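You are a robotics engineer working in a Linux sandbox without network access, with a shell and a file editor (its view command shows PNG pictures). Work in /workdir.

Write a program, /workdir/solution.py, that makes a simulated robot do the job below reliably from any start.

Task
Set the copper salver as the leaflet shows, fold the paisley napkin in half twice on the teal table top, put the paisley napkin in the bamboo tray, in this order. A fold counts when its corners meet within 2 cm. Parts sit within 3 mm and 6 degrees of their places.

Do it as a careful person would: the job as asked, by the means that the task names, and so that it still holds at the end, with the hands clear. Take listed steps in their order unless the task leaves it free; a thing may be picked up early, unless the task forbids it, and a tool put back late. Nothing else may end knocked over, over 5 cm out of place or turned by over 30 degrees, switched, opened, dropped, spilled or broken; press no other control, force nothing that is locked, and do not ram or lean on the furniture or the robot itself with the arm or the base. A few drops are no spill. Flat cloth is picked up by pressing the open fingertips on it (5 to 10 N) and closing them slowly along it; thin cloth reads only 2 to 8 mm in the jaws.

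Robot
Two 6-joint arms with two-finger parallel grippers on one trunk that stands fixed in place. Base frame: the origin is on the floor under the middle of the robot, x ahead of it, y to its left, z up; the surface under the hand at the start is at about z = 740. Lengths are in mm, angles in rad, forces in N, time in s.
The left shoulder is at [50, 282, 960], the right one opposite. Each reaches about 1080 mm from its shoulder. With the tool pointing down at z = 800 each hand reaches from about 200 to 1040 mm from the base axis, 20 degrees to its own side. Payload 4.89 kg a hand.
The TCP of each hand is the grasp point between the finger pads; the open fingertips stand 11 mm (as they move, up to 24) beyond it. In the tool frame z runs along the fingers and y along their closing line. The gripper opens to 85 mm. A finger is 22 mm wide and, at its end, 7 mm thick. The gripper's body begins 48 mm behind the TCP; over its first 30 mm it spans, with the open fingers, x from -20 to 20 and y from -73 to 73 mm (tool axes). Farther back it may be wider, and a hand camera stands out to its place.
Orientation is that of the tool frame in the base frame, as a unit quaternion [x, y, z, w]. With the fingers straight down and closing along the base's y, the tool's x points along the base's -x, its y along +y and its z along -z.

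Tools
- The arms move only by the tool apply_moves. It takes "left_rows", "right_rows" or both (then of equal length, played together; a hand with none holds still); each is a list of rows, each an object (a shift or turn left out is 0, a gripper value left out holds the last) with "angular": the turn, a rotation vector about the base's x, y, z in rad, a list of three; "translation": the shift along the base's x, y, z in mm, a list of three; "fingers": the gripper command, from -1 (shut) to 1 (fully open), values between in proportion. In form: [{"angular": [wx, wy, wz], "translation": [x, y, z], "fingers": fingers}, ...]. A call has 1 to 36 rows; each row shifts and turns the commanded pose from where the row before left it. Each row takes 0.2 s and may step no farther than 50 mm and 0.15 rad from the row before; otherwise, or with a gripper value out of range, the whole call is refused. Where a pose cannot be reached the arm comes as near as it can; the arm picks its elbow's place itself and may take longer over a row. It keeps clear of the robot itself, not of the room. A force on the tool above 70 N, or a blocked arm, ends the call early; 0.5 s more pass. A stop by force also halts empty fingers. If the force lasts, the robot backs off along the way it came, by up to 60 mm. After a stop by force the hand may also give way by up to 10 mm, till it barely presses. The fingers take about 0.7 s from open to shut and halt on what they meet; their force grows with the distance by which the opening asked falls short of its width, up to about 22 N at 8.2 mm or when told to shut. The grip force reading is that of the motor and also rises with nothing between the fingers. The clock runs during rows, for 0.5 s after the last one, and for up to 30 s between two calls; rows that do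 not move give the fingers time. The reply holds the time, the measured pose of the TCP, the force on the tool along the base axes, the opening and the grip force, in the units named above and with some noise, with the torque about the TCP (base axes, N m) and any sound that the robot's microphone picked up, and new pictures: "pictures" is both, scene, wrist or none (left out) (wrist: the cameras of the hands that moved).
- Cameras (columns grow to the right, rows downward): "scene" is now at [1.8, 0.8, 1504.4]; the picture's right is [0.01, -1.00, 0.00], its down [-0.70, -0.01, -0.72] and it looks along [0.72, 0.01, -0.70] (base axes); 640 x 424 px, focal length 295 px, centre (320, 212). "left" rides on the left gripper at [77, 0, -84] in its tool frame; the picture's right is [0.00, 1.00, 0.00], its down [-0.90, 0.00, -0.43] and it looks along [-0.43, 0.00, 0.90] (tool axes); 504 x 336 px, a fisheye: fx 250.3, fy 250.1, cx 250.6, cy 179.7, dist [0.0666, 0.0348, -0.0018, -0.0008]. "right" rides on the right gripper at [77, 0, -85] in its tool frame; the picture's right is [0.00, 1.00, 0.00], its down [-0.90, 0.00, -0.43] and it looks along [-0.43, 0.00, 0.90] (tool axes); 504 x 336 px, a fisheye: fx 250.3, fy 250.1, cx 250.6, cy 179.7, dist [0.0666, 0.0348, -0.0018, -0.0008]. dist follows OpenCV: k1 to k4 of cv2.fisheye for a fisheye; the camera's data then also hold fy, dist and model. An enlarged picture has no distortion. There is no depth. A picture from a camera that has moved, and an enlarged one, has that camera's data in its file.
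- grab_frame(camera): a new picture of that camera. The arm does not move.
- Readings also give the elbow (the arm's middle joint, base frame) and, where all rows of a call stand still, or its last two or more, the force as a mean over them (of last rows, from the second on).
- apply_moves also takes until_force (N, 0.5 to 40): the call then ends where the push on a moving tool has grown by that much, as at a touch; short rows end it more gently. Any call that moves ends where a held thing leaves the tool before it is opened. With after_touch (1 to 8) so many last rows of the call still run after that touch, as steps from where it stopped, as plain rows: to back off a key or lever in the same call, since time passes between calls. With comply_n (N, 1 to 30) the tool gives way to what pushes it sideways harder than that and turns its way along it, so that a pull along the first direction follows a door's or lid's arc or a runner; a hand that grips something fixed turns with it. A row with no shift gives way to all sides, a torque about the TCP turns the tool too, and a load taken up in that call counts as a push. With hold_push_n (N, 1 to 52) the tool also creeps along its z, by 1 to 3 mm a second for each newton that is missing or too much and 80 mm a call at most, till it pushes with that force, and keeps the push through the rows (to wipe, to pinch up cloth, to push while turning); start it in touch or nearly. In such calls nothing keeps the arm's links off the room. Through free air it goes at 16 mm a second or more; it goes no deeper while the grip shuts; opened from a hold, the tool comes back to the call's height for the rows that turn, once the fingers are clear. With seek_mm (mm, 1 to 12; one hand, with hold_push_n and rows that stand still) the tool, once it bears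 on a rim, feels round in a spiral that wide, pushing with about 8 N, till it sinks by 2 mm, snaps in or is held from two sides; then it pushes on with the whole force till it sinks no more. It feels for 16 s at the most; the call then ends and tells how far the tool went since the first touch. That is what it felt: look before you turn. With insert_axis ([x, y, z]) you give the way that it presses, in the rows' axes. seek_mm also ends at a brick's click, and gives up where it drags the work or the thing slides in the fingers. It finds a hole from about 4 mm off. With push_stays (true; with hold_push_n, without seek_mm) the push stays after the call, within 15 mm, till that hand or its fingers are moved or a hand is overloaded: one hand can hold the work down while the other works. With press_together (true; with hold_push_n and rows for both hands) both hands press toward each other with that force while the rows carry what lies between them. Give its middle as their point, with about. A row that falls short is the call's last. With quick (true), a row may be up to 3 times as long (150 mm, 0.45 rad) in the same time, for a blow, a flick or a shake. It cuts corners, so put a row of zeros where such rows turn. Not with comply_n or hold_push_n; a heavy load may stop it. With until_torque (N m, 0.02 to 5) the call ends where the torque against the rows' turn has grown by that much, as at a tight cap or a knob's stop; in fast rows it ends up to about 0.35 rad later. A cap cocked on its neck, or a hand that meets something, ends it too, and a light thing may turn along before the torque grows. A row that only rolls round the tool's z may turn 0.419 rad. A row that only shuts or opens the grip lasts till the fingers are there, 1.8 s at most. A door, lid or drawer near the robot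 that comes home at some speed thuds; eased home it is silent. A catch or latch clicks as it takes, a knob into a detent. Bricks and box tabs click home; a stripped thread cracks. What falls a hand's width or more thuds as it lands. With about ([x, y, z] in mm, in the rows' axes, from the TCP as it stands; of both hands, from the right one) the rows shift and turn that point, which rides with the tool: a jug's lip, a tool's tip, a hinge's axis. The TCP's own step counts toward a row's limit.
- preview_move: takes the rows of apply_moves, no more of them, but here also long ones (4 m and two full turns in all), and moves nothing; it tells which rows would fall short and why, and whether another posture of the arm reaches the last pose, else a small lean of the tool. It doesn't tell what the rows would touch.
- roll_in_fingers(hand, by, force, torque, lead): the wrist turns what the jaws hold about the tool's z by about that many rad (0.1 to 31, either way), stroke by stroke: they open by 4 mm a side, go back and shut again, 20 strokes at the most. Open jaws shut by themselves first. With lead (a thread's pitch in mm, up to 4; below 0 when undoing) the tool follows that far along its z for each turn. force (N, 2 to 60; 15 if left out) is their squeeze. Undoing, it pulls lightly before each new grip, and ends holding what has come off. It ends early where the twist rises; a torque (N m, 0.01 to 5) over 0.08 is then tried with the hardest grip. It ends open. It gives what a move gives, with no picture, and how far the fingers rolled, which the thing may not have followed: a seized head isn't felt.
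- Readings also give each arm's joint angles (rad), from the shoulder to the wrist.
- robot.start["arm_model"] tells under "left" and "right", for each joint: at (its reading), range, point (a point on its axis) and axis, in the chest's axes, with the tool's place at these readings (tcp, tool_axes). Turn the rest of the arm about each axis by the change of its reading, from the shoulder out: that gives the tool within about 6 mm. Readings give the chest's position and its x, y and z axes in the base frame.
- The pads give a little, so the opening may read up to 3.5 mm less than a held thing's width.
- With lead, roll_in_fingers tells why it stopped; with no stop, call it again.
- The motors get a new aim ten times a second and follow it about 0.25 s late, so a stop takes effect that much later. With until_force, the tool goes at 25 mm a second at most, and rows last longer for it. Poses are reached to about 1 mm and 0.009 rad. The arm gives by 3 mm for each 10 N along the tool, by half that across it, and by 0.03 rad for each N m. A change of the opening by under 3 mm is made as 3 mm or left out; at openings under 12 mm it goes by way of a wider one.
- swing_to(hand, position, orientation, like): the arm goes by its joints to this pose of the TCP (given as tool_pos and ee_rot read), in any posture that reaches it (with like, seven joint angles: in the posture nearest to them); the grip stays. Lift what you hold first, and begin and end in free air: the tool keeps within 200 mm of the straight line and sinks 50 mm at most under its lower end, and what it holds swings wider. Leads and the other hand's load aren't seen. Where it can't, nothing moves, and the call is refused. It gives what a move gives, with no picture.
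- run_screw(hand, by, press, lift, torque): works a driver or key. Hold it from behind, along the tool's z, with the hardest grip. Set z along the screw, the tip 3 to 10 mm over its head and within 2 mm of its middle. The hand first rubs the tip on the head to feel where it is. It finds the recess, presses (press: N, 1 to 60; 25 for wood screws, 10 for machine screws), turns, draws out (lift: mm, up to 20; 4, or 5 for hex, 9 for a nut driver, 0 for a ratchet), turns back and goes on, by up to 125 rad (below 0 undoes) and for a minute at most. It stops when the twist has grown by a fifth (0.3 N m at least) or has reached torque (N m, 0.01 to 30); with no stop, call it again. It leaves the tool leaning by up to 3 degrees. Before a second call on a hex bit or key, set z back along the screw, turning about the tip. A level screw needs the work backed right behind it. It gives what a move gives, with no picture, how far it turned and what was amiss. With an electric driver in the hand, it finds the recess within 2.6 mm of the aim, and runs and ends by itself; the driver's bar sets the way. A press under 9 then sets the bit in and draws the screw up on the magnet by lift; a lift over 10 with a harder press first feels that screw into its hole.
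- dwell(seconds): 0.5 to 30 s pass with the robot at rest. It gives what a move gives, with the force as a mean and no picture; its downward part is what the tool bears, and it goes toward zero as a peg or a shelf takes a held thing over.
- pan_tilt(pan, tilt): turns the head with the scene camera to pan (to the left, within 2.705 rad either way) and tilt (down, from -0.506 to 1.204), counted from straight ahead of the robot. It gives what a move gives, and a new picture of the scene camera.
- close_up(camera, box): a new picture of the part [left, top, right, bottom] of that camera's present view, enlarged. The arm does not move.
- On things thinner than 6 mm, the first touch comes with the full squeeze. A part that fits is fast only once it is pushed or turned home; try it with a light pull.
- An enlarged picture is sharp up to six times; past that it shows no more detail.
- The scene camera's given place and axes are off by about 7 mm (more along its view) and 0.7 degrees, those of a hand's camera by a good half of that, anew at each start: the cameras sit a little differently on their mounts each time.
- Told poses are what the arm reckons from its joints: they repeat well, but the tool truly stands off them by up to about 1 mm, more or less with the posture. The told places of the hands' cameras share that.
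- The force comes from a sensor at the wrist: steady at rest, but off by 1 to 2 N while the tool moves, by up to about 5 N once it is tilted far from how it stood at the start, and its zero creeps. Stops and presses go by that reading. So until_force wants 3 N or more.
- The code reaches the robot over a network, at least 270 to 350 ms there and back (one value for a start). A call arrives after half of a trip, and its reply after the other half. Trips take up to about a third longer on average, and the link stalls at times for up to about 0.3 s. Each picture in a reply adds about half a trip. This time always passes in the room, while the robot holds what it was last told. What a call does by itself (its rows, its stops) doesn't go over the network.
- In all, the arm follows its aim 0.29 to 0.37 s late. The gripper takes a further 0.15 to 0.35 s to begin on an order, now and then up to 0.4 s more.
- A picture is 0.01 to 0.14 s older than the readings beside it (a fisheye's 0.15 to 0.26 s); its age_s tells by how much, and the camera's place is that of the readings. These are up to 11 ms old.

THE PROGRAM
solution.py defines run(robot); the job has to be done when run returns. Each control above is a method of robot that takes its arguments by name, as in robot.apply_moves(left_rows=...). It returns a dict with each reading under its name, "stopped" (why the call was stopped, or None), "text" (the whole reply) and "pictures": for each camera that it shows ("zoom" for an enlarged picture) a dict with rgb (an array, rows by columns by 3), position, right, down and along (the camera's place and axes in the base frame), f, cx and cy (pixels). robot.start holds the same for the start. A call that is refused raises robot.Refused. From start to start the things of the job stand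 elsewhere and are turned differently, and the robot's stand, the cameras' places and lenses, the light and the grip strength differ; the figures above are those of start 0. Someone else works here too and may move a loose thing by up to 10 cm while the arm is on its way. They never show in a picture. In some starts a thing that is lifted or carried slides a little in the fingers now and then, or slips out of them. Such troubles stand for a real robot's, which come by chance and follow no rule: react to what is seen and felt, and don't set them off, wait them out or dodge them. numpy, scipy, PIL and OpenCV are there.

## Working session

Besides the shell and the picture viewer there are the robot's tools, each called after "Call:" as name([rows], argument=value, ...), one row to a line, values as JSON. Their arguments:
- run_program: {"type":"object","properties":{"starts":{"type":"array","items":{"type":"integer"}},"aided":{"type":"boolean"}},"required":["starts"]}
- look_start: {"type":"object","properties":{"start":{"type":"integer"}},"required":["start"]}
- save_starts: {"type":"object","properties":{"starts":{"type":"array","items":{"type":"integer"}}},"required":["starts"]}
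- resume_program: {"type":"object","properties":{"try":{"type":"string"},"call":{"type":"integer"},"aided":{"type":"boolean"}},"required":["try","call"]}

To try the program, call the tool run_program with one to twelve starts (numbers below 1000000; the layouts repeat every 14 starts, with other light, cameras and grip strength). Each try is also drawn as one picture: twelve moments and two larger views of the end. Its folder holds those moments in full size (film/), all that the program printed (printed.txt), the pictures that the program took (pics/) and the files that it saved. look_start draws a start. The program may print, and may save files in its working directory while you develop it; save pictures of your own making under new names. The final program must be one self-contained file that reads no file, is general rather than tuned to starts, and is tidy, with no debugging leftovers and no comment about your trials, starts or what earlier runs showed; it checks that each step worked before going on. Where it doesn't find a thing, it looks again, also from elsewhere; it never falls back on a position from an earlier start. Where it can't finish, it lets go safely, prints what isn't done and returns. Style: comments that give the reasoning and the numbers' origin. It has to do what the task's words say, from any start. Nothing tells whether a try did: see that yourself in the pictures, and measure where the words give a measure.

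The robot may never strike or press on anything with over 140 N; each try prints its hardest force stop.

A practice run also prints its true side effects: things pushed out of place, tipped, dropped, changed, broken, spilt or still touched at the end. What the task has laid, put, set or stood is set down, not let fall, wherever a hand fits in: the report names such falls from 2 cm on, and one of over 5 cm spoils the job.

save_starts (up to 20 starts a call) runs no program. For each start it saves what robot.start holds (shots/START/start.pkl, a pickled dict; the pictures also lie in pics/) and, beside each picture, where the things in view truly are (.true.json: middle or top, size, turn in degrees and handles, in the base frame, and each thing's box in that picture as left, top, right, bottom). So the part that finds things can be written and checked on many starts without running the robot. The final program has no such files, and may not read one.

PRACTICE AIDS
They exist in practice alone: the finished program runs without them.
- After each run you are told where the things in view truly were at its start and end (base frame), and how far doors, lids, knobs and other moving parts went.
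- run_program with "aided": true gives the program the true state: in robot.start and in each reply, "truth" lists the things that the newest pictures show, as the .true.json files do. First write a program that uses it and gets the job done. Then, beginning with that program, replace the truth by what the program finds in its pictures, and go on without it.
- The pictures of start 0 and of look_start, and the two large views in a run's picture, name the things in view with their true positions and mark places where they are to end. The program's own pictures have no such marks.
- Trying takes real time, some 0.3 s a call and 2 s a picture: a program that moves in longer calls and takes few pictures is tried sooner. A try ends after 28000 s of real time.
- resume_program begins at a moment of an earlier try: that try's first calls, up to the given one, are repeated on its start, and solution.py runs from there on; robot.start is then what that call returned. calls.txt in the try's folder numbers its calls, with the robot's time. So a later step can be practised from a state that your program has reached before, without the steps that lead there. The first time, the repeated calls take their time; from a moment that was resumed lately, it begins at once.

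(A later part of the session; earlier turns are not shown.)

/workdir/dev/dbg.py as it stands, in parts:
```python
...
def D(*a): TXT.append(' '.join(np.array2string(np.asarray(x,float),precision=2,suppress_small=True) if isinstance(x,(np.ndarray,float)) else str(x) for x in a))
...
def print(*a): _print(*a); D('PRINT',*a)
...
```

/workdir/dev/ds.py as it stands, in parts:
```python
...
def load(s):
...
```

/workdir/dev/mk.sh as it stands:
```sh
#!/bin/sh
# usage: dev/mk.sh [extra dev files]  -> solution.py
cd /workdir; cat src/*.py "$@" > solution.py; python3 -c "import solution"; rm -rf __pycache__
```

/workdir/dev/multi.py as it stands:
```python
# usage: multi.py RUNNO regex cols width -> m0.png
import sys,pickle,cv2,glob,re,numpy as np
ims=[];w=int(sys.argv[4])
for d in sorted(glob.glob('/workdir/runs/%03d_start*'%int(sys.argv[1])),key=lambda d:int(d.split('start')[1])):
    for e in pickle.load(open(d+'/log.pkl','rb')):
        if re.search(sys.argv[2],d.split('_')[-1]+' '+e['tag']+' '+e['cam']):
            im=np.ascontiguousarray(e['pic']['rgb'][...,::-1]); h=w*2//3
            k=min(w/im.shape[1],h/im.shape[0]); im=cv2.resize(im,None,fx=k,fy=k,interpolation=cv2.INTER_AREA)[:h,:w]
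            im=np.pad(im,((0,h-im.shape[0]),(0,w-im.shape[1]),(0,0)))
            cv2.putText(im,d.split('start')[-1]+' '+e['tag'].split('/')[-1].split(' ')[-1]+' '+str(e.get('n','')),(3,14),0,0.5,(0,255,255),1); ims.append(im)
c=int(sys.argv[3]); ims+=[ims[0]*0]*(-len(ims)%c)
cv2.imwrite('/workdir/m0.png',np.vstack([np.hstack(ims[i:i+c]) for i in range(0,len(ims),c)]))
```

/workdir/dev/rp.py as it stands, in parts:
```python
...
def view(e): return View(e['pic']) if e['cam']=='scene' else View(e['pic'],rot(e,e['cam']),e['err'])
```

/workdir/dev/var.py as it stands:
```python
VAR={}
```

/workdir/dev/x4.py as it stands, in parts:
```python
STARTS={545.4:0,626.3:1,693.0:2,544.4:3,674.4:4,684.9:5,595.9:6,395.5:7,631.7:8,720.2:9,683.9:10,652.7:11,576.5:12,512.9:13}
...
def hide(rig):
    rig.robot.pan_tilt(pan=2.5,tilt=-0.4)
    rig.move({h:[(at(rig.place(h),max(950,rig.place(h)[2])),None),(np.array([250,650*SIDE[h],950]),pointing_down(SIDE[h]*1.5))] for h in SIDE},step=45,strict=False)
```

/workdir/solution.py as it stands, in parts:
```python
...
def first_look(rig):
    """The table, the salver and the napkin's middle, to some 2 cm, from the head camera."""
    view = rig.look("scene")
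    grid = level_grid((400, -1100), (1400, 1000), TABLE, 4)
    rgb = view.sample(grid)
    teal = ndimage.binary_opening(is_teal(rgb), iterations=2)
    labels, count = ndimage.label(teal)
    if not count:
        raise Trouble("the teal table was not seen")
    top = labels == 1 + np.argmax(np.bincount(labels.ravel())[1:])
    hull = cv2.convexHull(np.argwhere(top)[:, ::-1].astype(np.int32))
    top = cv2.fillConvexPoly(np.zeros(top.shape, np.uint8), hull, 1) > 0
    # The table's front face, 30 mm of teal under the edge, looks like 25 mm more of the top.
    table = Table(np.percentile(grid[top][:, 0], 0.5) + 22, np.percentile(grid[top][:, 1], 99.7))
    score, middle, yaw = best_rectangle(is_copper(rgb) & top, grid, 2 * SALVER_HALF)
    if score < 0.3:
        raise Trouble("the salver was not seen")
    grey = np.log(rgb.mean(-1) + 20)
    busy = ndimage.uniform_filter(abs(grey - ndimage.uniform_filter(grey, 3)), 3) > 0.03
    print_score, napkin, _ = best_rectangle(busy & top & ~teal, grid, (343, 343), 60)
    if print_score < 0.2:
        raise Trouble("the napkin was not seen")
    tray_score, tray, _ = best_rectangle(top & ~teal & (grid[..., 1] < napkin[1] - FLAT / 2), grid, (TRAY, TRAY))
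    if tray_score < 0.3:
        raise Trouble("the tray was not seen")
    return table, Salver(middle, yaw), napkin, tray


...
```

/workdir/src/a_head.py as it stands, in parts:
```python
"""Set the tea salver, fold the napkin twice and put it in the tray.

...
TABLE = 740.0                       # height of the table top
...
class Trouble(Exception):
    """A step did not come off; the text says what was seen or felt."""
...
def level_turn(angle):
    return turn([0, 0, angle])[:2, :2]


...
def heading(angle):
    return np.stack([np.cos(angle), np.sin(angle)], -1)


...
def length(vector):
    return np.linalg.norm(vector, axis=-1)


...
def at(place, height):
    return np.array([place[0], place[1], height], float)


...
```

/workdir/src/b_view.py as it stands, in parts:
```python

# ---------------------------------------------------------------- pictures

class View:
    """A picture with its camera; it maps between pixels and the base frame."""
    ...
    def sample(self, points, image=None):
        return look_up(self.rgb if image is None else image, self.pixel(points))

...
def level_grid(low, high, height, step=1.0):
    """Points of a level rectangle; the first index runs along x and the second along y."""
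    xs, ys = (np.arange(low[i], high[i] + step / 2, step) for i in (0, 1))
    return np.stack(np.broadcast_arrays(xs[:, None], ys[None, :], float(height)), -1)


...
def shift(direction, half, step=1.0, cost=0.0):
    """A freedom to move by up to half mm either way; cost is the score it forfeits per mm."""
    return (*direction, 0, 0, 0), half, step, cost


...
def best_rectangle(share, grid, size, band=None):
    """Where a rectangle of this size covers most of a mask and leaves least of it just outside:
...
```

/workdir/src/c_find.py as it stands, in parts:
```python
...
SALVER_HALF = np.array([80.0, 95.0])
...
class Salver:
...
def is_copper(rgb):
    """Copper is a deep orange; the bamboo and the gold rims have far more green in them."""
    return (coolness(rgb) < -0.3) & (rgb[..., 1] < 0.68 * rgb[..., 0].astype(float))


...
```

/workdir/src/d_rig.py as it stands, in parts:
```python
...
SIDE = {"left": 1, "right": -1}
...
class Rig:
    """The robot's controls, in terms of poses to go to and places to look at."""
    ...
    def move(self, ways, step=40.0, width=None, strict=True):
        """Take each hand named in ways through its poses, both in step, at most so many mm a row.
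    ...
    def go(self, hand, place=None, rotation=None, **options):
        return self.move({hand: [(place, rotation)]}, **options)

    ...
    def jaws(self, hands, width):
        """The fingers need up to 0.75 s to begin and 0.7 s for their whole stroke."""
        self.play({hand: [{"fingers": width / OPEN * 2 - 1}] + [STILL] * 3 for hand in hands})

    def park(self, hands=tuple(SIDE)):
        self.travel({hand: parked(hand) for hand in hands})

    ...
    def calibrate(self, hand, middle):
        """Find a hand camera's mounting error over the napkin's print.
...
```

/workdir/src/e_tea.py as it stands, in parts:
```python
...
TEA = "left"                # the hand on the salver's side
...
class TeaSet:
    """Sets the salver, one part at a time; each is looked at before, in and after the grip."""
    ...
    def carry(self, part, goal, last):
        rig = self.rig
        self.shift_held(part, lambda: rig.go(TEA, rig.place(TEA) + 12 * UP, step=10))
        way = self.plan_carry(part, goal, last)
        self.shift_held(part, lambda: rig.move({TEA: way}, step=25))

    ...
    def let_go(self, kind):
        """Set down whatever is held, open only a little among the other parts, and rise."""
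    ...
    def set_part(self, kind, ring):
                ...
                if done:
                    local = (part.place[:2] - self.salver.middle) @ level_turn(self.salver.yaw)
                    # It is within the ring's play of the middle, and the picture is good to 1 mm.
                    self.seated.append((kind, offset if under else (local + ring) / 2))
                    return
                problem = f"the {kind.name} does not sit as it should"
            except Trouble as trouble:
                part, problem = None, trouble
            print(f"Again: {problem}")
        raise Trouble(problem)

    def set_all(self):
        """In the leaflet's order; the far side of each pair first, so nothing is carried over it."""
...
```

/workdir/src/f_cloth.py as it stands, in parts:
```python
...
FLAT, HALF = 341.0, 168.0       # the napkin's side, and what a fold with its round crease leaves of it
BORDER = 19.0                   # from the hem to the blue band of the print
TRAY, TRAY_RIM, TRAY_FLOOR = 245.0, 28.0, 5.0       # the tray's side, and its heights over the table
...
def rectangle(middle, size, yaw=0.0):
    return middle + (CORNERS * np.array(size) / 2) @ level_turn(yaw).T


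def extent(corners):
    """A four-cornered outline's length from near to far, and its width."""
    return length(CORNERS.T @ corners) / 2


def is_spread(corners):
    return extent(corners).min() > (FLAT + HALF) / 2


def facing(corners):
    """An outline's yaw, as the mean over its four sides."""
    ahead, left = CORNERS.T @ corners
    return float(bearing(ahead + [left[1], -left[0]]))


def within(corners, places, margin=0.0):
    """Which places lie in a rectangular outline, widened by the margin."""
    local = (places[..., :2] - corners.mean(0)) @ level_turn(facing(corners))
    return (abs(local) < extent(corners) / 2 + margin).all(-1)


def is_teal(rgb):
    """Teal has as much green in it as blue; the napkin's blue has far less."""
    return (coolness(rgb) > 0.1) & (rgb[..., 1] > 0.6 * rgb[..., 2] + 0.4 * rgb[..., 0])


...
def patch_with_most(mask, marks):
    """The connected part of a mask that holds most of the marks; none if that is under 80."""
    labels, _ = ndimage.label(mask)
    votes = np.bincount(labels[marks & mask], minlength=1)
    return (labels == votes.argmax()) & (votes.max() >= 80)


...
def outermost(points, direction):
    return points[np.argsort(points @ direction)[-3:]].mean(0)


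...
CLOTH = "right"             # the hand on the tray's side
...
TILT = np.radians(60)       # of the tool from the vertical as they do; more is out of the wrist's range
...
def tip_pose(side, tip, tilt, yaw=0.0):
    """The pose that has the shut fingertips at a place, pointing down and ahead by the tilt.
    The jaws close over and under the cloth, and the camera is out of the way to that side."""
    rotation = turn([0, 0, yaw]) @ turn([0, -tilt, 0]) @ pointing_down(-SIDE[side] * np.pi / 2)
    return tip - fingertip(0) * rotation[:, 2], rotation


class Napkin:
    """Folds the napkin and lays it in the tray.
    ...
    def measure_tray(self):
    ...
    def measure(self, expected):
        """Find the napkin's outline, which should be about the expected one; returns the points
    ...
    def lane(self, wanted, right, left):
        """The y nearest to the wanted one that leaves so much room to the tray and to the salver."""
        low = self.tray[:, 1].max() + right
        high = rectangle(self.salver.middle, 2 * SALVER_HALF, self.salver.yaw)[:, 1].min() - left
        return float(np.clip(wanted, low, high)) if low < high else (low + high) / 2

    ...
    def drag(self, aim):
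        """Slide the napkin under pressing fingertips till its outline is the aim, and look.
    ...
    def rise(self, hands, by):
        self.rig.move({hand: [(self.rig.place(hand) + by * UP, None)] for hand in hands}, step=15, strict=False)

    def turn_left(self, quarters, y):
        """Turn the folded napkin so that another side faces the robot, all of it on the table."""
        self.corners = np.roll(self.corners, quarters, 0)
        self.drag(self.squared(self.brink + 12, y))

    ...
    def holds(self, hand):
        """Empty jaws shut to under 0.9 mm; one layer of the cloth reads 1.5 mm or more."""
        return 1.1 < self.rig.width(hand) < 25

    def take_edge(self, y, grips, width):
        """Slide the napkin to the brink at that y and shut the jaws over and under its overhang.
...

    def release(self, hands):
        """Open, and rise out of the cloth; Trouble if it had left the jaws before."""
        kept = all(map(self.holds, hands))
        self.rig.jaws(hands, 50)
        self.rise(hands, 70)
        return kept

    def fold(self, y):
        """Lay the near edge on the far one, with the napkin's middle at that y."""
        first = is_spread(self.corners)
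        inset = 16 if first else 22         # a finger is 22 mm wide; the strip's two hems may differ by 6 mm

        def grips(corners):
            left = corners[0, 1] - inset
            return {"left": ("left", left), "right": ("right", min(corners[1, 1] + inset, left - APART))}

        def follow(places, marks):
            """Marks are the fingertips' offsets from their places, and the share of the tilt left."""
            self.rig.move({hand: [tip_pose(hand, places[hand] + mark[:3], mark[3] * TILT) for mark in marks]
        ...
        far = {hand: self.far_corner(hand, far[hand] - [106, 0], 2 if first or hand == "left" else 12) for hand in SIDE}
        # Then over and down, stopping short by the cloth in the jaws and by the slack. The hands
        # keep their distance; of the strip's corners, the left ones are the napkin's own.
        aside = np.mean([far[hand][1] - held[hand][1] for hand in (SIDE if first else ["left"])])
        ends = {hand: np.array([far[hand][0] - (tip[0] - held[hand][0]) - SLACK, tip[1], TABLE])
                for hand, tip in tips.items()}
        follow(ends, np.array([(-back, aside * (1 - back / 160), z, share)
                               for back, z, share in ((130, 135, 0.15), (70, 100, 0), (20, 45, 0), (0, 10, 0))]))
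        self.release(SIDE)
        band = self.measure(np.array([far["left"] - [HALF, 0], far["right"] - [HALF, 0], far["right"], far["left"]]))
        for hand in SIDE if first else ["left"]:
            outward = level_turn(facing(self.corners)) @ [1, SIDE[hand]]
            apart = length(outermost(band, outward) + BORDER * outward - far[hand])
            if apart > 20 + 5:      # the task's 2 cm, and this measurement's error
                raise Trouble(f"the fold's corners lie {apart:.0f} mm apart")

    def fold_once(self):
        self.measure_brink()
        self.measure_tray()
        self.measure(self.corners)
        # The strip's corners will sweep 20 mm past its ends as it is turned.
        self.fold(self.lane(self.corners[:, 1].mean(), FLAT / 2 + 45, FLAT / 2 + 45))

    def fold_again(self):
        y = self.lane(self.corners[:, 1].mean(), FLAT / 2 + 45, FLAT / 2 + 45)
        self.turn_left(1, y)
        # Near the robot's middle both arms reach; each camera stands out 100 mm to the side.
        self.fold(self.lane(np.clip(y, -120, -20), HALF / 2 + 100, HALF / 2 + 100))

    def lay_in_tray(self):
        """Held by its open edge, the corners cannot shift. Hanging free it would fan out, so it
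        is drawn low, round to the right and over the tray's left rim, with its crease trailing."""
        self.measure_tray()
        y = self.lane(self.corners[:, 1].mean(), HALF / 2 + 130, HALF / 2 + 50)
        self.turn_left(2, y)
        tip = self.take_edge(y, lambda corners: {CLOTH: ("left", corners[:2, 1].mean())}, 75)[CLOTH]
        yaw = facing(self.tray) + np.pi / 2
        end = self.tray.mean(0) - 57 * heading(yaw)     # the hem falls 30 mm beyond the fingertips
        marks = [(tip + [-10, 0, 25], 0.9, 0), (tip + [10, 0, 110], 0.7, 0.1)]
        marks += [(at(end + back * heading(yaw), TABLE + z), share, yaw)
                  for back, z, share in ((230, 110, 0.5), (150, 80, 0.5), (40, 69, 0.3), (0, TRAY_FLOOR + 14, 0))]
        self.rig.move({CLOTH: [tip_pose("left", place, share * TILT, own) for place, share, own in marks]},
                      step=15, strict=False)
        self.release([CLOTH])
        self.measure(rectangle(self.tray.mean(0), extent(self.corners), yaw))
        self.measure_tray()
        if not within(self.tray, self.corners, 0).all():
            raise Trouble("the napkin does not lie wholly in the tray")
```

View /workdir/start0/pics/000_scene.png

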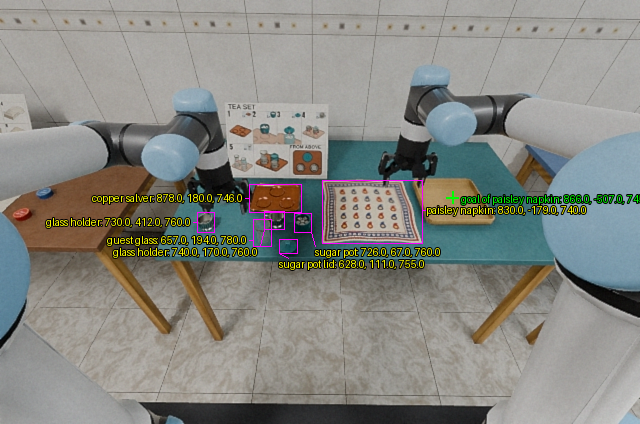

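```bash
cd /workdir; cat > src/z_run.py <<'EOF'


# ---------------------------------------------------------------- the job

@dataclass
class Table:
    near: float         # x of the edge towards the robot
    left: float         # y of the edge on the robot's left


def layout_in(view):
    """The table, the salver and the middles of the napkin and the tray, to a few cm."""
    grid = level_grid((400, -1100), (1400, 1000), TABLE, 4)
    rgb = view.sample(grid)
    teal = ndimage.binary_opening(is_teal(rgb), iterations=2)
    top = patch_with_most(teal, teal)
    if not top.any():
        raise Trouble("the teal table was not seen")
    hull = cv2.convexHull(np.argwhere(top)[:, ::-1].astype(np.int32))
    top = cv2.fillConvexPoly(np.zeros(top.shape, np.uint8), hull, 1) > 0
    # The table's front face, 30 mm of teal under the edge, looks like 22 mm more of the top.
    table = Table(np.percentile(grid[top][:, 0], 0.5) + 22, np.percentile(grid[top][:, 1], 99.7))
    score, middle, yaw = best_rectangle(is_copper(rgb) & top, grid, 2 * SALVER_HALF)
    if score < 0.3:
        raise Trouble("the salver was not seen")
    grey = np.log(rgb.mean(-1) + 20)
    busy = ndimage.uniform_filter(abs(grey - ndimage.uniform_filter(grey, 3)), 3) > 0.03
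    score, napkin, _ = best_rectangle(busy & top & ~teal, grid, (FLAT, FLAT), 60)
    if score < 0.2:
        raise Trouble("the napkin was not seen")
    score, tray, _ = best_rectangle(top & ~teal & (grid[..., 1] < napkin[1] - FLAT / 2), grid, (TRAY, TRAY))
    if score < 0.3:
        raise Trouble("the tray was not seen")
    return table, Salver(middle, yaw), napkin, tray


def get_ready(rig, hand, wanted=layout_in):
    """Look over the table with the head and calibrate a hand's camera; returns the layout.
    Each new attempt turns the head another way and uses another part of the napkin's print."""
    for pan, tilt, spot in ((0, 0.75, (-75, 70)), (0.15, 0.6, (-75, 30)), (-0.15, 0.9, (-30, 70))):
        rig.park()
        try:
            layout = layout_in(View(rig.robot.pan_tilt(pan=pan, tilt=tilt)["pictures"]["scene"]))
            rig.calibrate(hand, layout[2] + np.array(spot) * [1, SIDE[hand]])
            return layout
        except Trouble as trouble:
            problem = trouble
            print(f"Again: {problem}")
    raise problem


def run(robot):
    rig = Rig(robot)
    to_do = ["set the salver", "fold the napkin in half", "fold it in half again", "put it in the tray"]
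    try:
        table, salver, _, _ = get_ready(rig, TEA)
        tea = TeaSet(rig, table, salver)
        tea.set_all()
        to_do.pop(0)
        table, _, middle, tray = get_ready(rig, CLOTH)
        napkin = Napkin(rig, table, tea.salver, middle, tray)
        for step in (napkin.fold_once, napkin.fold_again, napkin.lay_in_tray):
            step()
            to_do.pop(0)
        print("Done: the salver is set and the napkin lies folded twice in the tray.")
    except Trouble as trouble:
        print(f"Stopped, as {trouble}. Not done: {'; '.join(to_do)}.")
    try:
        rig.park()
    except Trouble as trouble:
        print(f"The hands could not be drawn back, as {trouble}.")
EOF
python3 - <<'EOF'
import re
p='/workdir/src/z_run.py'; s=open(p).read()
s=s.replace("def get_ready(rig, hand, wanted=layout_in):","def get_ready(rig, hand):")
open(p,'w').write(s)
EOF
python3 - <<'EOF'
import json,glob,numpy as np
for d in sorted(glob.glob('/workdir/shots/*'))[:3]:
    f=glob.glob(d+'/pics/*scene*.true.json')
    if f:
        t=json.load(open(f[0])); 
        t=t if isinstance(t,list) else t.get('things',t)
        print(d,[x['name'] for x in t])
EOF
ls runs | tail -8; ls runs/026_start0 runs/020_start* | head -30
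```

```text
/workdir/shots/0 ['glass holder', 'guest glass', 'glass holder', 'guest glass', 'sugar pot', 'sugar pot lid', 'paisley napkin', 'teal table top', 'guest basket', 'copper salver']
/workdir/shots/1 ['glass holder', 'guest glass', 'glass holder', 'guest glass', 'sugar pot', 'sugar pot lid', 'paisley napkin', 'teal table top', 'guest basket', 'copper salver', 'bamboo tray']
/workdir/shots/10 ['glass holder', 'guest glass', 'glass holder', 'guest glass', 'sugar pot', 'sugar pot lid', 'paisley napkin', 'teal table top', 'guest basket', 'copper salver']
025_start5
025_start8
026_start1
026_start10
026_start13
026_start2
026_start4
026_start9
runs/020_start1:
calls.txt
dbg.txt
film
film.png
log.pkl
pics
printed.txt
solution.py

runs/020_start10:
calls.txt
dbg.txt
film
film.png
log.pkl
pics
printed.txt
solution.py

runs/020_start11:
calls.txt
dbg.txt
film
film.png
log.pkl
pics
printed.txt
solution.py
ls: cannot access 'runs/026_start0': No such file or directory
```

```bash
cd /workdir; python3 - <<'EOF'
import json,glob,numpy as np
for n in range(14):
    for f in sorted(glob.glob('/workdir/shots/%d/pics/*.true.json'%n)):
        t=json.load(open(f)); 
        t=t if isinstance(t,list) else t.get('things',t)
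        r=[x for x in t if x['name'] in('bamboo tray','guest basket')]
        if any(x['name']=='bamboo tray' for x in r): print(n,f.split('/')[-1],r)
EOF
```

```text
1 000_left.true.json [{'name': 'guest basket', 'top': [765.0, -528.0, 745.0], 'size': [235.0, 235.0], 'yaw': -79.0}, {'name': 'bamboo tray', 'centre': [765.0, -528.0, 754.0], 'size': [245.0, 245.0, 28.0], 'yaw': -79.0, 'tilt': 0, 'foot_top_z': [740.0, 768.0], 'box': [-71, 137, -17, 248]}]
1 000_right.true.json [{'name': 'guest basket', 'top': [765.0, -528.0, 745.0], 'size': [235.0, 235.0], 'yaw': -79.0}, {'name': 'bamboo tray', 'centre': [765.0, -528.0, 754.0], 'size': [245.0, 245.0, 28.0], 'yaw': -79.0, 'tilt': 0, 'foot_top_z': [740.0, 768.0], 'box': [77, 141, 221, 264]}]
1 000_scene.true.json [{'name': 'guest basket', 'top': [765.0, -528.0, 745.0], 'size': [235.0, 235.0], 'yaw': -79.0}, {'name': 'bamboo tray', 'centre': [765.0, -528.0, 754.0], 'size': [245.0, 245.0, 28.0], 'yaw': -79.0, 'tilt': 0, 'foot_top_z': [740.0, 768.0], 'box': [413, 186, 515, 249]}]
3 000_left.true.json [{'name': 'guest basket', 'top': [794.0, -310.0, 745.0], 'size': [235.0, 235.0], 'yaw': -93.0}, {'name': 'bamboo tray', 'centre': [794.0, -310.0, 754.0], 'size': [245.0, 245.0, 28.0], 'yaw': -93.0, 'tilt': 0, 'foot_top_z': [740.0, 768.0], 'box': [-52, 180, 41, 270]}]
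3 000_right.true.json [{'name': 'guest basket', 'top': [794.0, -310.0, 745.0], 'size': [235.0, 235.0], 'yaw': -93.0}, {'name': 'bamboo tray', 'centre': [794.0, -310.0, 754.0], 'size': [245.0, 245.0, 28.0], 'yaw': -93.0, 'tilt': 0, 'foot_top_z': [740.0, 768.0], 'box': [93, 168, 243, 291]}]
3 000_scene.true.json [{'name': 'guest basket', 'top': [794.0, -310.0, 745.0], 'size': [235.0, 235.0], 'yaw': -93.0}, {'name': 'bamboo tray', 'centre': [794.0, -310.0, 754.0], 'size': [245.0, 245.0, 28.0], 'yaw': -93.0, 'tilt': 0, 'foot_top_z': [740.0, 768.0], 'box': [368, 200, 433, 245]}]
5 000_left.true.json [{'name': 'guest basket', 'top': [783.0, -419.0, 745.0], 'size': [235.0, 235.0], 'yaw': -91.0}, {'name': 'bamboo tray', 'centre': [783.0, -419.0, 754.0], 'size': [245.0, 245.0, 28.0], 'yaw': -91.0, 'tilt': 0, 'foot_top_z': [740.0, 768.0], 'box': [-71, 119, -5, 228]}]
5 000_right.true.json [{'name': 'guest basket', 'top': [783.0, -419.0, 745.0], 'size': [235.0, 235.0], 'yaw': -91.0}, {'name': 'bamboo tray', 'centre': [783.0, -419.0, 754.0], 'size': [245.0, 245.0, 28.0], 'yaw': -91.0, 'tilt': 0, 'foot_top_z': [740.0, 768.0], 'box': [32, 201, 179, 313]}]
5 000_scene.true.json [{'name': 'guest basket', 'top': [783.0, -419.0, 745.0], 'size': [235.0, 235.0], 'yaw': -91.0}, {'name': 'bamboo tray', 'centre': [783.0, -419.0, 754.0], 'size': [245.0, 245.0, 28.0], 'yaw': -91.0, 'tilt': 0, 'foot_top_z': [740.0, 768.0], 'box': [375, 168, 453, 216]}]
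6 000_left.true.json [{'name': 'guest basket', 'top': [875.0, -435.0, 745.0], 'size': [235.0, 235.0], 'yaw': -82.0}, {'name': 'bamboo tray', 'centre': [875.0, -435.0, 754.0], 'size': [245.0, 245.0, 28.0], 'yaw': -82.0, 'tilt': 0, 'foot_top_z': [740.0, 768.0], 'box': [-55, 191, 38, 282]}]
6 000_right.true.json [{'name': 'guest basket', 'top': [875.0, -435.0, 745.0], 'size': [235.0, 235.0], 'yaw': -82.0}, {'name': 'bamboo tray', 'centre': [875.0, -435.0, 754.0], 'size': [245.0, 245.0, 28.0], 'yaw': -82.0, 'tilt': 0, 'foot_top_z': [740.0, 768.0], 'box': [17, 197, 173, 314]}]
6 000_scene.true.json [{'name': 'guest basket', 'top': [875.0, -435.0, 745.0], 'size': [235.0, 235.0], 'yaw': -82.0}, {'name': 'bamboo tray', 'centre': [875.0, -435.0, 754.0], 'size': [245.0, 245.0, 28.0], 'yaw': -82.0, 'tilt': 0, 'foot_top_z': [740.0, 768.0], 'box': [366, 156, 438, 202]}]
11 000_left.true.json [{'name': 'guest basket', 'top': [791.0, -551.0, 745.0], 'size': [235.0, 235.0], 'yaw': -100.0}, {'name': 'bamboo tray', 'centre': [791.0, -551.0, 754.0], 'size': [245.0, 245.0, 28.0], 'yaw': -100.0, 'tilt': 0, 'foot_top_z': [740.0, 768.0], 'box': [-72, 162, -28, 258]}]
11 000_right.true.json [{'name': 'guest basket', 'top': [791.0, -551.0, 745.0], 'size': [235.0, 235.0], 'yaw': -100.0}, {'name': 'bamboo tray', 'centre': [791.0, -551.0, 754.0], 'size': [245.0, 245.0, 28.0], 'yaw': -100.0, 'tilt': 0, 'foot_top_z': [740.0, 768.0], 'box': [58, 185, 193, 306]}]
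11 000_scene.true.json [{'name': 'guest basket', 'top': [791.0, -551.0, 745.0], 'size': [235.0, 235.0], 'yaw': -100.0}, {'name': 'bamboo tray', 'centre': [791.0, -551.0, 754.0], 'size': [245.0, 245.0, 28.0], 'yaw': -100.0, 'tilt': 0, 'foot_top_z': [740.0, 768.0], 'box': [419, 185, 500, 239]}]
12 000_left.true.json [{'name': 'guest basket', 'top': [831.0, -522.0, 745.0], 'size': [235.0, 235.0], 'yaw': -110.0}, {'name': 'bamboo tray', 'centre': [831.0, -522.0, 754.0], 'size': [245.0, 245.0, 28.0], 'yaw': -110.0, 'tilt': 0, 'foot_top_z': [740.0, 768.0], 'box': [-59, 177, 25, 275]}]
12 000_right.true.json [{'name': 'guest basket', 'top': [831.0, -522.0, 745.0], 'size': [235.0, 235.0], 'yaw': -110.0}, {'name': 'bamboo tray', 'centre': [831.0, -522.0, 754.0], 'size': [245.0, 245.0, 28.0], 'yaw': -110.0, 'tilt': 0, 'foot_top_z': [740.0, 768.0], 'box': [89, 114, 225, 261]}]
12 000_scene.true.json [{'name': 'guest basket', 'top': [831.0, -522.0, 745.0], 'size': [235.0, 235.0], 'yaw': -110.0}, {'name': 'bamboo tray', 'centre': [831.0, -522.0, 754.0], 'size': [245.0, 245.0, 28.0], 'yaw': -110.0, 'tilt': 0, 'foot_top_z': [740.0, 768.0], 'box': [401, 170, 466, 220]}]
```

```bash
cd /workdir; python3 - <<'EOF'
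p='src/f_cloth.py'; s=open(p).read()
a=s.index('    def release(self, hands):'); b=s.index('    def fold(self, y):')
s=s[:a]+'''    def let_go(self, hands):
        """Open and rise out of the cloth. If a step was cut short with the cloth held up or at
        the brink, it is first laid on the table, far enough in not to slide off."""
        rig = self.rig
        places = {hand: rig.place(hand) for hand in hands if self.holds(hand)}
        if any(place[2] > TABLE + 60 or place[0] < self.brink + 10 for place in places.values()):
            rig.move({hand: [(at(place, max(place[2], TABLE + 60)), None),
                             (np.array([max(place[0], self.brink + 40), place[1], TABLE + 60]), None)]
                      for hand, place in places.items()}, step=15, strict=False)
        rig.jaws(hands, 50)
        self.rise(hands, 70)

'''+s[b:]

s=s.replace('''    def fold(self, y):
        """Lay the near edge on the far one, with the napkin's middle at that y."""
        first = is_spread(self.corners)
''','''    def lay_over(self, y):
        """Lay the near edge on the far one, with the napkin's middle at that y. Returns the far
        corners, as they were seen before the top layer hid them."""
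        first = is_spread(self.corners)
''')
a=s.index('        self.release(SIDE)\n'); b=s.index('    def fold_once(self):')
s=s[:a]+'''        return far

    def fold(self, y):
        """Fold, and check by the blue band that the top layer's corners lie on those under them."""
        first = is_spread(self.corners)
        far = self.attempt(SIDE, lambda: self.lay_over(y))
        band = self.measure(np.array([far["left"] - [HALF, 0], far["right"] - [HALF, 0], far["right"], far["left"]]))
        for hand in SIDE if first else ["left"]:
            outward = level_turn(facing(self.corners)) @ [1, SIDE[hand]]
            apart = length(outermost(band, outward) + BORDER * outward - far[hand])
            if apart > 20 + 5:      # the task's 2 cm, and this measurement's error
                raise Trouble(f"the fold's corners lie {apart:.0f} mm apart")

'''+s[b:]
s=s.replace('''    def lay_over(self, y):''','''    def attempt(self, hands, action):
        """Do something with the cloth in the jaws and let go. If it is cut short, as by a slip,
        it is begun anew, provided that the napkin has fallen back into the shape that it had."""
        for last in (False, False, True):
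            try:
                try:
                    return action()
                finally:
                    self.let_go(hands)
            except Trouble as trouble:
                if last:
                    raise
                print(f"Again: {trouble}")
                self.measure(self.corners)

    def lay_over(self, y):''')
a=s.index('    def lay_in_tray(self):')
s=s[:a]+'''    def carry(self, y):
        """Held by its open edge, the corners cannot shift. Hanging free it would fan out, so it
        is drawn low, round to the right and over the tray's left rim, with its crease trailing.
        Returns the outline that it should then have."""
        tip = self.take_edge(y, lambda corners: {CLOTH: ("left", corners[:2, 1].mean())}, 75)[CLOTH]
        yaw = facing(self.tray) + np.pi / 2
        end = self.tray.mean(0) - 57 * heading(yaw)     # the hem falls 30 mm beyond the fingertips
        marks = [(tip + [-10, 0, 25], 0.9, 0), (tip + [10, 0, 110], 0.7, 0.1)]
        marks += [(at(end + back * heading(yaw), TABLE + z), share, yaw)
                  for back, z, share in ((230, 110, 0.5), (150, 80, 0.5), (40, 69, 0.3), (0, TRAY_FLOOR + 14, 0))]
        self.rig.move({CLOTH: [tip_pose("left", place, share * TILT, own) for place, share, own in marks]},
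                      step=15, strict=False)
        return rectangle(self.tray.mean(0), extent(self.corners), yaw)

    def lay_in_tray(self):
        self.measure_tray()
        for quarters in (2, 0, 0, 0):       # the second fold left the open edge on the far side
            if within(self.tray, self.corners.mean(0), -45):
                self.drag(rectangle(self.tray.mean(0), extent(self.corners), facing(self.tray) + np.pi / 2))
            else:
                y = self.lane(self.corners[:, 1].mean(), HALF / 2 + 130, HALF / 2 + 50)
                self.turn_left(quarters, y)
                self.measure(self.attempt([CLOTH], lambda: self.carry(y)))
            self.measure_tray()
            if within(self.tray, self.corners, -5).all():       # the wall is 5 mm thick
                return
            print("Again: the napkin does not lie wholly in the tray")
        raise Trouble("the napkin does not lie wholly in the tray")
'''
open(p,'w').write(s)
EOF
cat >> dev/x4.py <<'EOF'
EOF
cat > dev/full.py <<'EOF'
_full=_run
def _run(robot):
    _full(robot)
    if robot.start.get('truth'): hide(TRUTH['rig'])
EOF
cat > dev/x4run.py <<'EOF'
def _run(robot):
    rig=Rig(robot); n=STARTS.get(robot.start['left_tool_pos'][0]); V=VAR.get(n,{}); D('variant',n,V); globals().update(V)
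    try:
        get_ready(rig,'left'); table,salver,napkin,tray=get_ready(rig,'right')
        N=Napkin(rig,table,salver,napkin,tray); N.fold_once(); N.fold_again(); N.lay_in_tray()
    except Trouble as t: print('TROUBLE',t)
    hide(rig)
EOF
dev/mk.sh dev/dbg.py dev/x4.py dev/full.py && echo ok
```

```text
ok
```

Call:
run_program(starts=[14,15,16,17,18,19,20], aided=true)

```text
start 14: the program ran to its end; ended at 473 s after 235 calls; force stops 0; side effects: none; picture: runs/027_start14/film.png
truly, at the start (base frame, mm): glass holder middle [730.0, 412.0, 760.0], turned 16.0 degrees; guest glass middle [853.0, 381.0, 780.0], turned 100.0 degrees; glass holder middle [740.0, 170.0, 760.0], turned 85.0 degrees; guest glass middle [657.0, 194.0, 780.0], turned -88.0 degrees; sugar pot middle [726.0, 67.0, 760.0], turned 111.0 degrees; sugar pot lid middle [628.0, 111.0, 755.0], turned 106.0 degrees; paisley napkin middle [830.0, -179.0, 740.0], its own corners [[651.0, -4.0, 741.0], [658.0, -347.0, 741.0], [1000.0, -347.0, 741.0], [993.0, -3.0, 741.0]], 100% lying open; teal table top top [963.0, -150.0, 740.0], turned -90.0 degrees; guest basket top [866.0, -507.0, 745.0], turned -89.0 degrees; copper salver middle [878.0, 180.0, 746.0], turned -90.0 degrees; bamboo tray middle [866.0, -507.0, 754.0], turned -89.0 degrees
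truly, at the end (base frame, mm): glass holder middle [847.0, 215.0, 764.0], turned -91.0 degrees; guest glass middle [847.0, 225.0, 794.0], turned 89.0 degrees; glass holder middle [846.0, 126.0, 764.0], turned -90.0 degrees; guest glass middle [847.0, 136.0, 794.0], turned -88.0 degrees; sugar pot middle [915.0, 180.0, 764.0], turned 120.0 degrees; sugar pot lid middle [916.0, 180.0, 792.0], turned 117.0 degrees; paisley napkin middle [723.0, -173.0, 742.0], its own corners [[812.0, -4.0, 741.0], [793.0, -342.0, 744.0], [803.0, -342.0, 741.0], [807.0, -2.0, 741.0]], 53% lying open; teal table top top [963.0, -150.0, 740.0], turned -90.0 degrees
Stopped, as the fold's corners lie 67 mm apart. Not done: fold the napkin in half; fold it in half again; put it in the tray.

start 15: the program ran to its end; ended at 538 s after 279 calls; force stops 0; side effects: none; picture: runs/027_start15/film.png
truly, at the start (base frame, mm): glass holder middle [898.0, 386.0, 760.0], turned 142.0 degrees; guest glass middle [674.0, 375.0, 780.0], turned -159.0 degrees; glass holder middle [738.0, 134.0, 760.0], turned 89.0 degrees; guest glass middle [645.0, 181.0, 780.0], turned 70.0 degrees; sugar pot middle [747.0, 46.0, 760.0], turned -88.0 degrees; sugar pot lid middle [646.0, 69.0, 755.0], turned -104.0 degrees; paisley napkin middle [814.0, -178.0, 740.0], its own corners [[626.0, -13.0, 741.0], [652.0, -355.0, 741.0], [993.0, -336.0, 741.0], [966.0, 5.0, 741.0]], 100% lying open; teal table top top [963.0, -150.0, 740.0], turned -90.0 degrees; guest basket top [765.0, -528.0, 745.0], turned -79.0 degrees
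truly, at the end (base frame, mm): glass holder middle [847.0, 215.0, 764.0], turned -90.0 degrees; guest glass middle [847.0, 225.0, 794.0], turned -175.0 degrees; glass holder middle [847.0, 124.0, 764.0], turned -90.0 degrees; guest glass middle [847.0, 134.0, 794.0], turned 70.0 degrees; sugar pot middle [915.0, 181.0, 764.0], turned -73.0 degrees; sugar pot lid middle [916.0, 180.0, 792.0], turned -90.0 degrees; paisley napkin middle [711.0, -170.0, 742.0], its own corners [[795.0, -4.0, 751.0], [777.0, -340.0, 744.0], [796.0, -341.0, 741.0], [796.0, 1.0, 741.0]], 54% lying open; teal table top top [963.0, -150.0, 740.0], turned -90.0 degrees; guest basket top [765.0, -528.0, 745.0], turned -79.0 degrees
Again: the glass holder is no longer where it was seen
Stopped, as the fold's corners lie 179 mm apart. Not done: fold the napkin in half; fold it in half again; put it in the tray.

start 16: the program ran to its end; ended at 477 s after 237 calls; force stops 0; side effects: none; picture: runs/027_start16/film.png
truly, at the start (base frame, mm): glass holder middle [760.0, 402.0, 760.0], turned 39.0 degrees; guest glass middle [638.0, 257.0, 780.0], turned 109.0 degrees; glass holder middle [730.0, 264.0, 760.0], turned 115.0 degrees; guest glass middle [718.0, 495.0, 780.0], turned 66.0 degrees; sugar pot middle [729.0, 101.0, 760.0], turned -82.0 degrees; sugar pot lid middle [637.0, 122.0, 755.0], turned -25.0 degrees; paisley napkin middle [826.0, -108.0, 740.0], its own corners [[644.0, 64.0, 741.0], [658.0, -280.0, 741.0], [999.0, -272.0, 741.0], [985.0, 71.0, 741.0]], 100% lying open; teal table top top [963.0, -100.0, 740.0], turned -90.0 degrees; guest basket top [911.0, -446.0, 745.0], turned -105.0 degrees; bamboo tray middle [911.0, -446.0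, 754.0], turned -105.0 degrees; copper salver middle [878.0, 230.0, 746.0], turned -90.0 degrees
truly, at the end (base frame, mm): glass holder middle [847.0, 265.0, 764.0], turned -92.0 degrees; guest glass middle [847.0, 185.0, 794.0], turned 104.0 degrees; glass holder middle [847.0, 175.0, 764.0], turned -90.0 degrees; guest glass middle [848.0, 275.0, 794.0], turned 46.0 degrees; sugar pot middle [915.0, 230.0, 764.0], turned -72.0 degrees; sugar pot lid middle [916.0, 230.0, 792.0], turned -15.0 degrees; paisley napkin middle [719.0, -86.0, 742.0], its own corners [[806.0, 83.0, 741.0], [792.0, -254.0, 744.0], [803.0, -255.0, 741.0], [801.0, 88.0, 741.0]], 53% lying open; teal table top top [963.0, -100.0, 740.0], turned -90.0 degrees
Stopped, as the fold's corners lie 112 mm apart. Not done: fold the napkin in half; fold it in half again; put it in the tray.

start 17: the program ran to its end; ended at 475 s after 237 calls; force stops 0; side effects: none; picture: runs/027_start17/film.png
truly, at the start (base frame, mm): glass holder middle [829.0, 556.0, 760.0], turned -104.0 degrees; guest glass middle [721.0, 548.0, 780.0], turned -74.0 degrees; glass holder middle [794.0, 395.0, 760.0], turned 116.0 degrees; guest glass middle [685.0, 387.0, 780.0], turned -90.0 degrees; sugar pot middle [790.0, 289.0, 760.0], turned -95.0 degrees; sugar pot lid middle [687.0, 315.0, 755.0], turned -89.0 degrees; paisley napkin middle [902.0, 22.0, 740.0], its own corners [[716.0, 190.0, 741.0], [738.0, -153.0, 741.0], [1079.0, -139.0, 741.0], [1057.0, 204.0, 741.0]], 100% lying open; teal table top top [1013.0, 50.0, 740.0], turned -90.0 degrees; guest basket top [794.0, -310.0, 745.0], turned -93.0 degrees; bamboo tray middle [794.0, -310.0, 754.0], turned -93.0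 degrees
truly, at the end (base frame, mm): glass holder middle [897.0, 415.0, 764.0], turned -91.0 degrees; guest glass middle [897.0, 425.0, 794.0], turned -88.0 degrees; glass holder middle [897.0, 325.0, 764.0], turned -90.0 degrees; guest glass middle [897.0, 335.0, 794.0], turned -95.0 degrees; sugar pot middle [964.0, 380.0, 764.0], turned -90.0 degrees; sugar pot lid middle [965.0, 380.0, 792.0], turned -84.0 degrees; paisley napkin middle [765.0, 32.0, 742.0], its own corners [[855.0, 197.0, 746.0], [831.0, -139.0, 745.0], [847.0, -138.0, 741.0], [851.0, 201.0, 741.0]], 53% lying open; teal table top top [1013.0, 50.0, 740.0], turned -90.0 degrees
Stopped, as the fold's corners lie 149 mm apart. Not done: fold the napkin in half; fold it in half again; put it in the tray.

start 18: the program ran to its end; ended at 490 s after 253 calls; force stops 0; side effects: none; picture: runs/027_start18/film.png
truly, at the start (base frame, mm): glass holder middle [809.0, 417.0, 760.0], turned -174.0 degrees; guest glass middle [634.0, 338.0, 780.0], turned -35.0 degrees; glass holder middle [749.0, 235.0, 760.0], turned 101.0 degrees; guest glass middle [668.0, 218.0, 780.0], turned -112.0 degrees; sugar pot middle [744.0, 107.0, 760.0], turned 123.0 degrees; sugar pot lid middle [642.0, 70.0, 755.0], turned -75.0 degrees; paisley napkin middle [855.0, -157.0, 740.0], its own corners [[676.0, 18.0, 741.0], [684.0, -325.0, 741.0], [1025.0, -325.0, 741.0], [1018.0, 19.0, 741.0]], 100% lying open; teal table top top [963.0, -150.0, 740.0], turned -90.0 degrees; guest basket top [893.0, -513.0, 745.0], turned -103.0 degrees; bamboo tray middle [893.0, -513.0, 754.0], turned -103.0 degrees; copper salver middle [878.0, 180.0, 746.0], turned -90.0 degrees
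truly, at the end (base frame, mm): glass holder middle [847.0, 215.0, 764.0], turned -91.0 degrees; guest glass middle [848.0, 224.0, 794.0], turned -44.0 degrees; glass holder middle [847.0, 125.0, 764.0], turned -90.0 degrees; guest glass middle [848.0, 135.0, 794.0], turned -117.0 degrees; sugar pot middle [915.0, 180.0, 764.0], turned 127.0 degrees; sugar pot lid middle [915.0, 179.0, 792.0], turned -73.0 degrees; paisley napkin middle [715.0, -153.0, 742.0], its own corners [[793.0, 22.0, 742.0], [789.0, -321.0, 743.0], [802.0, -321.0, 741.0], [794.0, 22.0, 741.0]], 53% lying open; teal table top top [963.0, -150.0, 740.0], turned -90.0 degrees
Again: the lid is no longer where it was seen
Stopped, as the fold's corners lie 177 mm apart. Not done: fold the napkin in half; fold it in half again; put it in the tray.

start 19: the program ran to its end; ended at 355 s after 185 calls; force stops 0; side effects: none; picture: runs/027_start19/film.png
truly, at the start (base frame, mm): glass holder middle [881.0, 468.0, 760.0], turned 50.0 degrees; guest glass middle [641.0, 350.0, 780.0], turned -92.0 degrees; glass holder middle [733.0, 305.0, 760.0], turned 88.0 degrees; guest glass middle [659.0, 516.0, 780.0], turned 135.0 degrees; sugar pot middle [742.0, 187.0, 760.0], turned -117.0 degrees; sugar pot lid middle [635.0, 200.0, 755.0], turned -88.0 degrees; paisley napkin middle [858.0, -87.0, 740.0], its own corners [[676.0, 85.0, 741.0], [690.0, -259.0, 741.0], [1031.0, -251.0, 741.0], [1017.0, 92.0, 741.0]], 100% lying open; teal table top top [963.0, -50.0, 740.0], turned -90.0 degrees; guest basket top [783.0, -419.0, 745.0], turned -91.0 degrees; copper salver middle [878.0, 280.0, 746.0], turned -90.0 degrees; bamboo tray middle [783.0, -419.0, 754.0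], turned -91.0 degrees
truly, at the end (base frame, mm): glass holder middle [881.0, 468.0, 760.0], turned 50.0 degrees; guest glass middle [641.0, 350.0, 780.0], turned -92.0 degrees; glass holder middle [733.0, 305.0, 760.0], turned 88.0 degrees; guest glass middle [659.0, 516.0, 780.0], turned 135.0 degrees; sugar pot middle [915.0, 280.0, 764.0], turned -107.0 degrees; sugar pot lid middle [635.0, 200.0, 755.0], turned -88.0 degrees; paisley napkin middle [858.0, -87.0, 740.0], its own corners [[676.0, 85.0, 741.0], [690.0, -259.0, 741.0], [1031.0, -251.0, 741.0], [1017.0, 92.0, 741.0]], 100% lying open; guest basket top [783.0, -419.0, 745.0], turned -91.0 degrees
Again: the lid is no longer where it was seen
Again: the lid is no longer where it was seen
Again: the lid is no longer where it was seen
Again: the lid is no longer where it was seen
Again: the lid is no longer where it was seen
Again: the lid is no longer where it was seen
Again: the lid is no longer where it was seen
Again: the lid is no longer where it was seen
Stopped, as the lid is no longer where it was seen. Not done: set the salver; fold the napkin in half; fold it in half again; put it in the tray.

start 20: the program ran to its end; ended at 494 s after 247 calls; force stops 0; side effects: none; picture: runs/027_start20/film.png
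truly, at the start (base frame, mm): glass holder middle [686.0, 448.0, 760.0], turned 107.0 degrees; guest glass middle [783.0, 547.0, 780.0], turned 114.0 degrees; glass holder middle [751.0, 348.0, 760.0], turned 87.0 degrees; guest glass middle [631.0, 284.0, 780.0], turned -144.0 degrees; sugar pot middle [748.0, 164.0, 760.0], turned -95.0 degrees; sugar pot lid middle [658.0, 193.0, 755.0], turned -97.0 degrees; paisley napkin middle [788.0, -70.0, 740.0], its own corners [[606.0, 102.0, 741.0], [620.0, -241.0, 741.0], [961.0, -235.0, 741.0], [947.0, 109.0, 741.0]], 100% lying open; teal table top top [963.0, -50.0, 740.0], turned -90.0 degrees; guest basket top [875.0, -435.0, 745.0], turned -82.0 degrees; copper salver middle [878.0, 280.0, 746.0], turned -90.0 degrees
truly, at the end (base frame, mm): glass holder middle [846.0, 316.0, 764.0], turned -94.0 degrees; guest glass middle [847.0, 326.0, 794.0], turned 93.0 degrees; glass holder middle [847.0, 226.0, 764.0], turned -90.0 degrees; guest glass middle [848.0, 235.0, 794.0], turned -146.0 degrees; sugar pot middle [915.0, 280.0, 764.0], turned -85.0 degrees; sugar pot lid middle [915.0, 280.0, 792.0], turned -87.0 degrees; paisley napkin middle [717.0, -71.0, 742.0], its own corners [[804.0, 96.0, 741.0], [785.0, -242.0, 744.0], [802.0, -241.0, 741.0], [801.0, 102.0, 741.0]], 54% lying open; teal table top top [963.0, -50.0, 740.0], turned -90.0 degrees
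Again: the glass is no longer where it was seen
Stopped, as the fold's corners lie 245 mm apart. Not done: fold the napkin in half; fold it in half again; put it in the tray.
```

```bash
cd /workdir; for s in 14 15 17 20; do echo == $s; sed -n '/^brink/,$p' runs/027_start$s/dbg.txt; done; grep -v calib runs/027_start19/dbg.txt | sed -n '12,30p'; python3 dev/multi.py 27 'fold/measure' 3 560
```

```text
== 14
brink 588.
tray [868,-509] err [2,-2] -1
214 seen [[63,-5],[71,-345],[412,-346],[404,-15]] T [[63,-4],[70,-347],[412,-347],[405,-3]] top 2
220 seen [[-25,6],[-26,-333],[315,-341],[316,-1]] T [[-22,8],[-21,-336],[318,-344],[319,0]] top 2
224 scoop [1.6, 1.9]
226 far l [216,0] exp [6,1] 1.6
227 far r [212,-341] exp [3,0] T [[13,8],[13,-334],[215,-342],[215,2]] 1.6
232 seen [[57,8],[45,-342],[213,-340],[221,-4]] T [[224,-4],[205,-342],[215,-342],[219,-2]] top 19
   top [206,-66] [203,-338]
   d03 [5,-2] d12 [-10,0]
PRINT Stopped, as the fold's corners lie 67 mm apart. Not done: fold the napkin in half; fold it in half again; put it in the tray.
== 15
brink 588.
tray [766,-529] err [1,-1] 1
258 seen [[37,-14],[63,-354],[404,-336],[378,-2]] T [[38,-13],[64,-355],[405,-336],[378,5]] top 2
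264 seen [[-26,6],[-26,-333],[315,-341],[315,-3]] T [[-22,8],[-20,-334],[319,-342],[319,0]] top 2
268 scoop [1.7, 1.7]
270 far l [207,0] exp [-2,3] 1.7
271 far r [204,-341] exp [-5,0] T [[14,8],[14,-334],[209,-341],[207,1]] 1.7
276 seen [[43,7],[33,-342],[205,-340],[207,0]] T [[207,-4],[189,-340],[208,-341],[208,1]] top 19
   top [186,-178] [187,-311]
   d03 [-1,-5] d12 [-19,1]
PRINT Stopped, as the fold's corners lie 179 mm apart. Not done: fold the napkin in half; fold it in half again; put it in the tray.
== 17
brink 638.5
tray [795,-310] err [1,0] 0
216 seen [[78,189],[99,-152],[440,-142],[419,190]] T [[78,190],[100,-153],[440,-139],[418,204]] top 2
222 seen [[-23,211],[-25,-128],[316,-138],[318,202]] T [[-20,213],[-20,-129],[318,-140],[320,204]] top 2
226 scoop [1.7, 1.7]
228 far l [208,204] exp [-4,2] 1.7
229 far r [205,-137] exp [-5,0] T [[14,213],[14,-130],[208,-139],[208,205]] 1.7
234 seen [[52,211],[36,-139],[206,-138],[215,199]] T [[216,197],[192,-139],[208,-138],[212,201]] top 19
   top [193,56] [190,-110]
   d03 [4,-4] d12 [-16,-1]
PRINT Stopped, as the fold's corners lie 149 mm apart. Not done: fold the napkin in half; fold it in half again; put it in the tray.
== 20
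brink 587.
tray [876,-435] err [1,0] 1
226 seen [[18,103],[31,-239],[372,-232],[359,107]] T [[19,102],[33,-241],[374,-235],[360,109]] top 2
232 seen [[-26,108],[-25,-232],[316,-237],[315,105]] T [[-22,108],[-19,-235],[320,-240],[318,104]] top 2
236 scoop [1.6, 1.6]
238 far l [214,102] exp [5,-3] 1.6
239 far r [210,-238] exp [0,-1] T [[14,108],[14,-234],[215,-241],[214,103]] 1.6
244 seen [[50,111],[40,-240],[210,-238],[211,102]] T [[217,96],[198,-242],[215,-241],[214,102]] top 19
   top [211,97] [200,6]
   d03 [3,-6] d12 [-17,-1]
PRINT Stopped, as the fold's corners lie 245 mm apart. Not done: fold the napkin in half; fold it in half again; put it in the tray.
41 lower True [ 0.27  0.15 -0.09] True
45 fit_salver measure_salver 0.56 [880.8 279.3] -0.21 ERR [ 2.8 -0.7]
45 fit_salver seek_salver 0.56 [880.8 279.3] -0.21 ERR [ 2.8 -0.7]
46 fit_standing inspect sugar pot 0.59 [916.8  279.57 784.  ] tilt 0. ERR [ 1.8  -0.43  0.  ] 0 cpu 0.1
48 fit_salver measure_salver 0.58 [880.8 279.5] -0.07 ERR [ 2.8 -0.5]
48 fit_salver seek_salver 0.58 [880.8 279.5] -0.07 ERR [ 2.8 -0.5]
54 survey lid [636.  199.5] None glass holder [734.  295.5] 89 glass [660.  514.5] None glass [642.  349.5] None glass holder [876.  459.5] 52
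54 grip [-0.17  0.  ] [-0.  0.]
56 fit_standing recheck lid 0.86 [636.7 199.8 750. ] tilt 0. ERR [ 1.7 -0.2  0.5] 0 cpu 0.1
58 fit_standing recheck lid 0.71 [636.6 199.8 750. ] tilt 0. ERR [ 1.6 -0.2  0.5] 0 cpu 0.1
61 fit_standing recheck lid 0.62 [636.2 199.5 750. ] tilt 0. ERR [ 1.2 -0.5  0.5] 0 cpu 0.1
PRINT Again: the lid is no longer where it was seen
65 fit_salver measure_salver 0.59 [881.3 279.3] -0.29 ERR [ 3.3 -0.7]
65 fit_salver seek_salver 0.59 [881.3 279.3] -0.29 ERR [ 3.3 -0.7]
71 survey lid [636.  199.3] None glass holder [734.  295.3] 88 glass [660.  514.3] None glass [642.  349.3] None glass holder [876.  459.3] 51
71 grip [-0.17  0.  ] [-0.  0.]
73 fit_standing recheck lid 0.86 [636.5 199.9 750. ] tilt 0. ERR [ 1.5 -0.1  0.5] 0 cpu 0.1
75 fit_standing recheck lid 0.7 [636.3 200.  750. ] tilt 0. ERR [1.3 0.  0.5] 0 cpu 0.1
78 fit_standing recheck lid 0.64 [636.5 199.7 750. ] tilt 0. ERR [ 1.5 -0.3  0.5] 0 cpu 0.1Traceback (most recent call last):
  File "/workdir/dev/multi.py", line 11, in <module>
    c=int(sys.argv[3]); ims+=[ims[0]*0]*(-len(ims)%c)
                              ~~~^^^
IndexError: list index out of range
```

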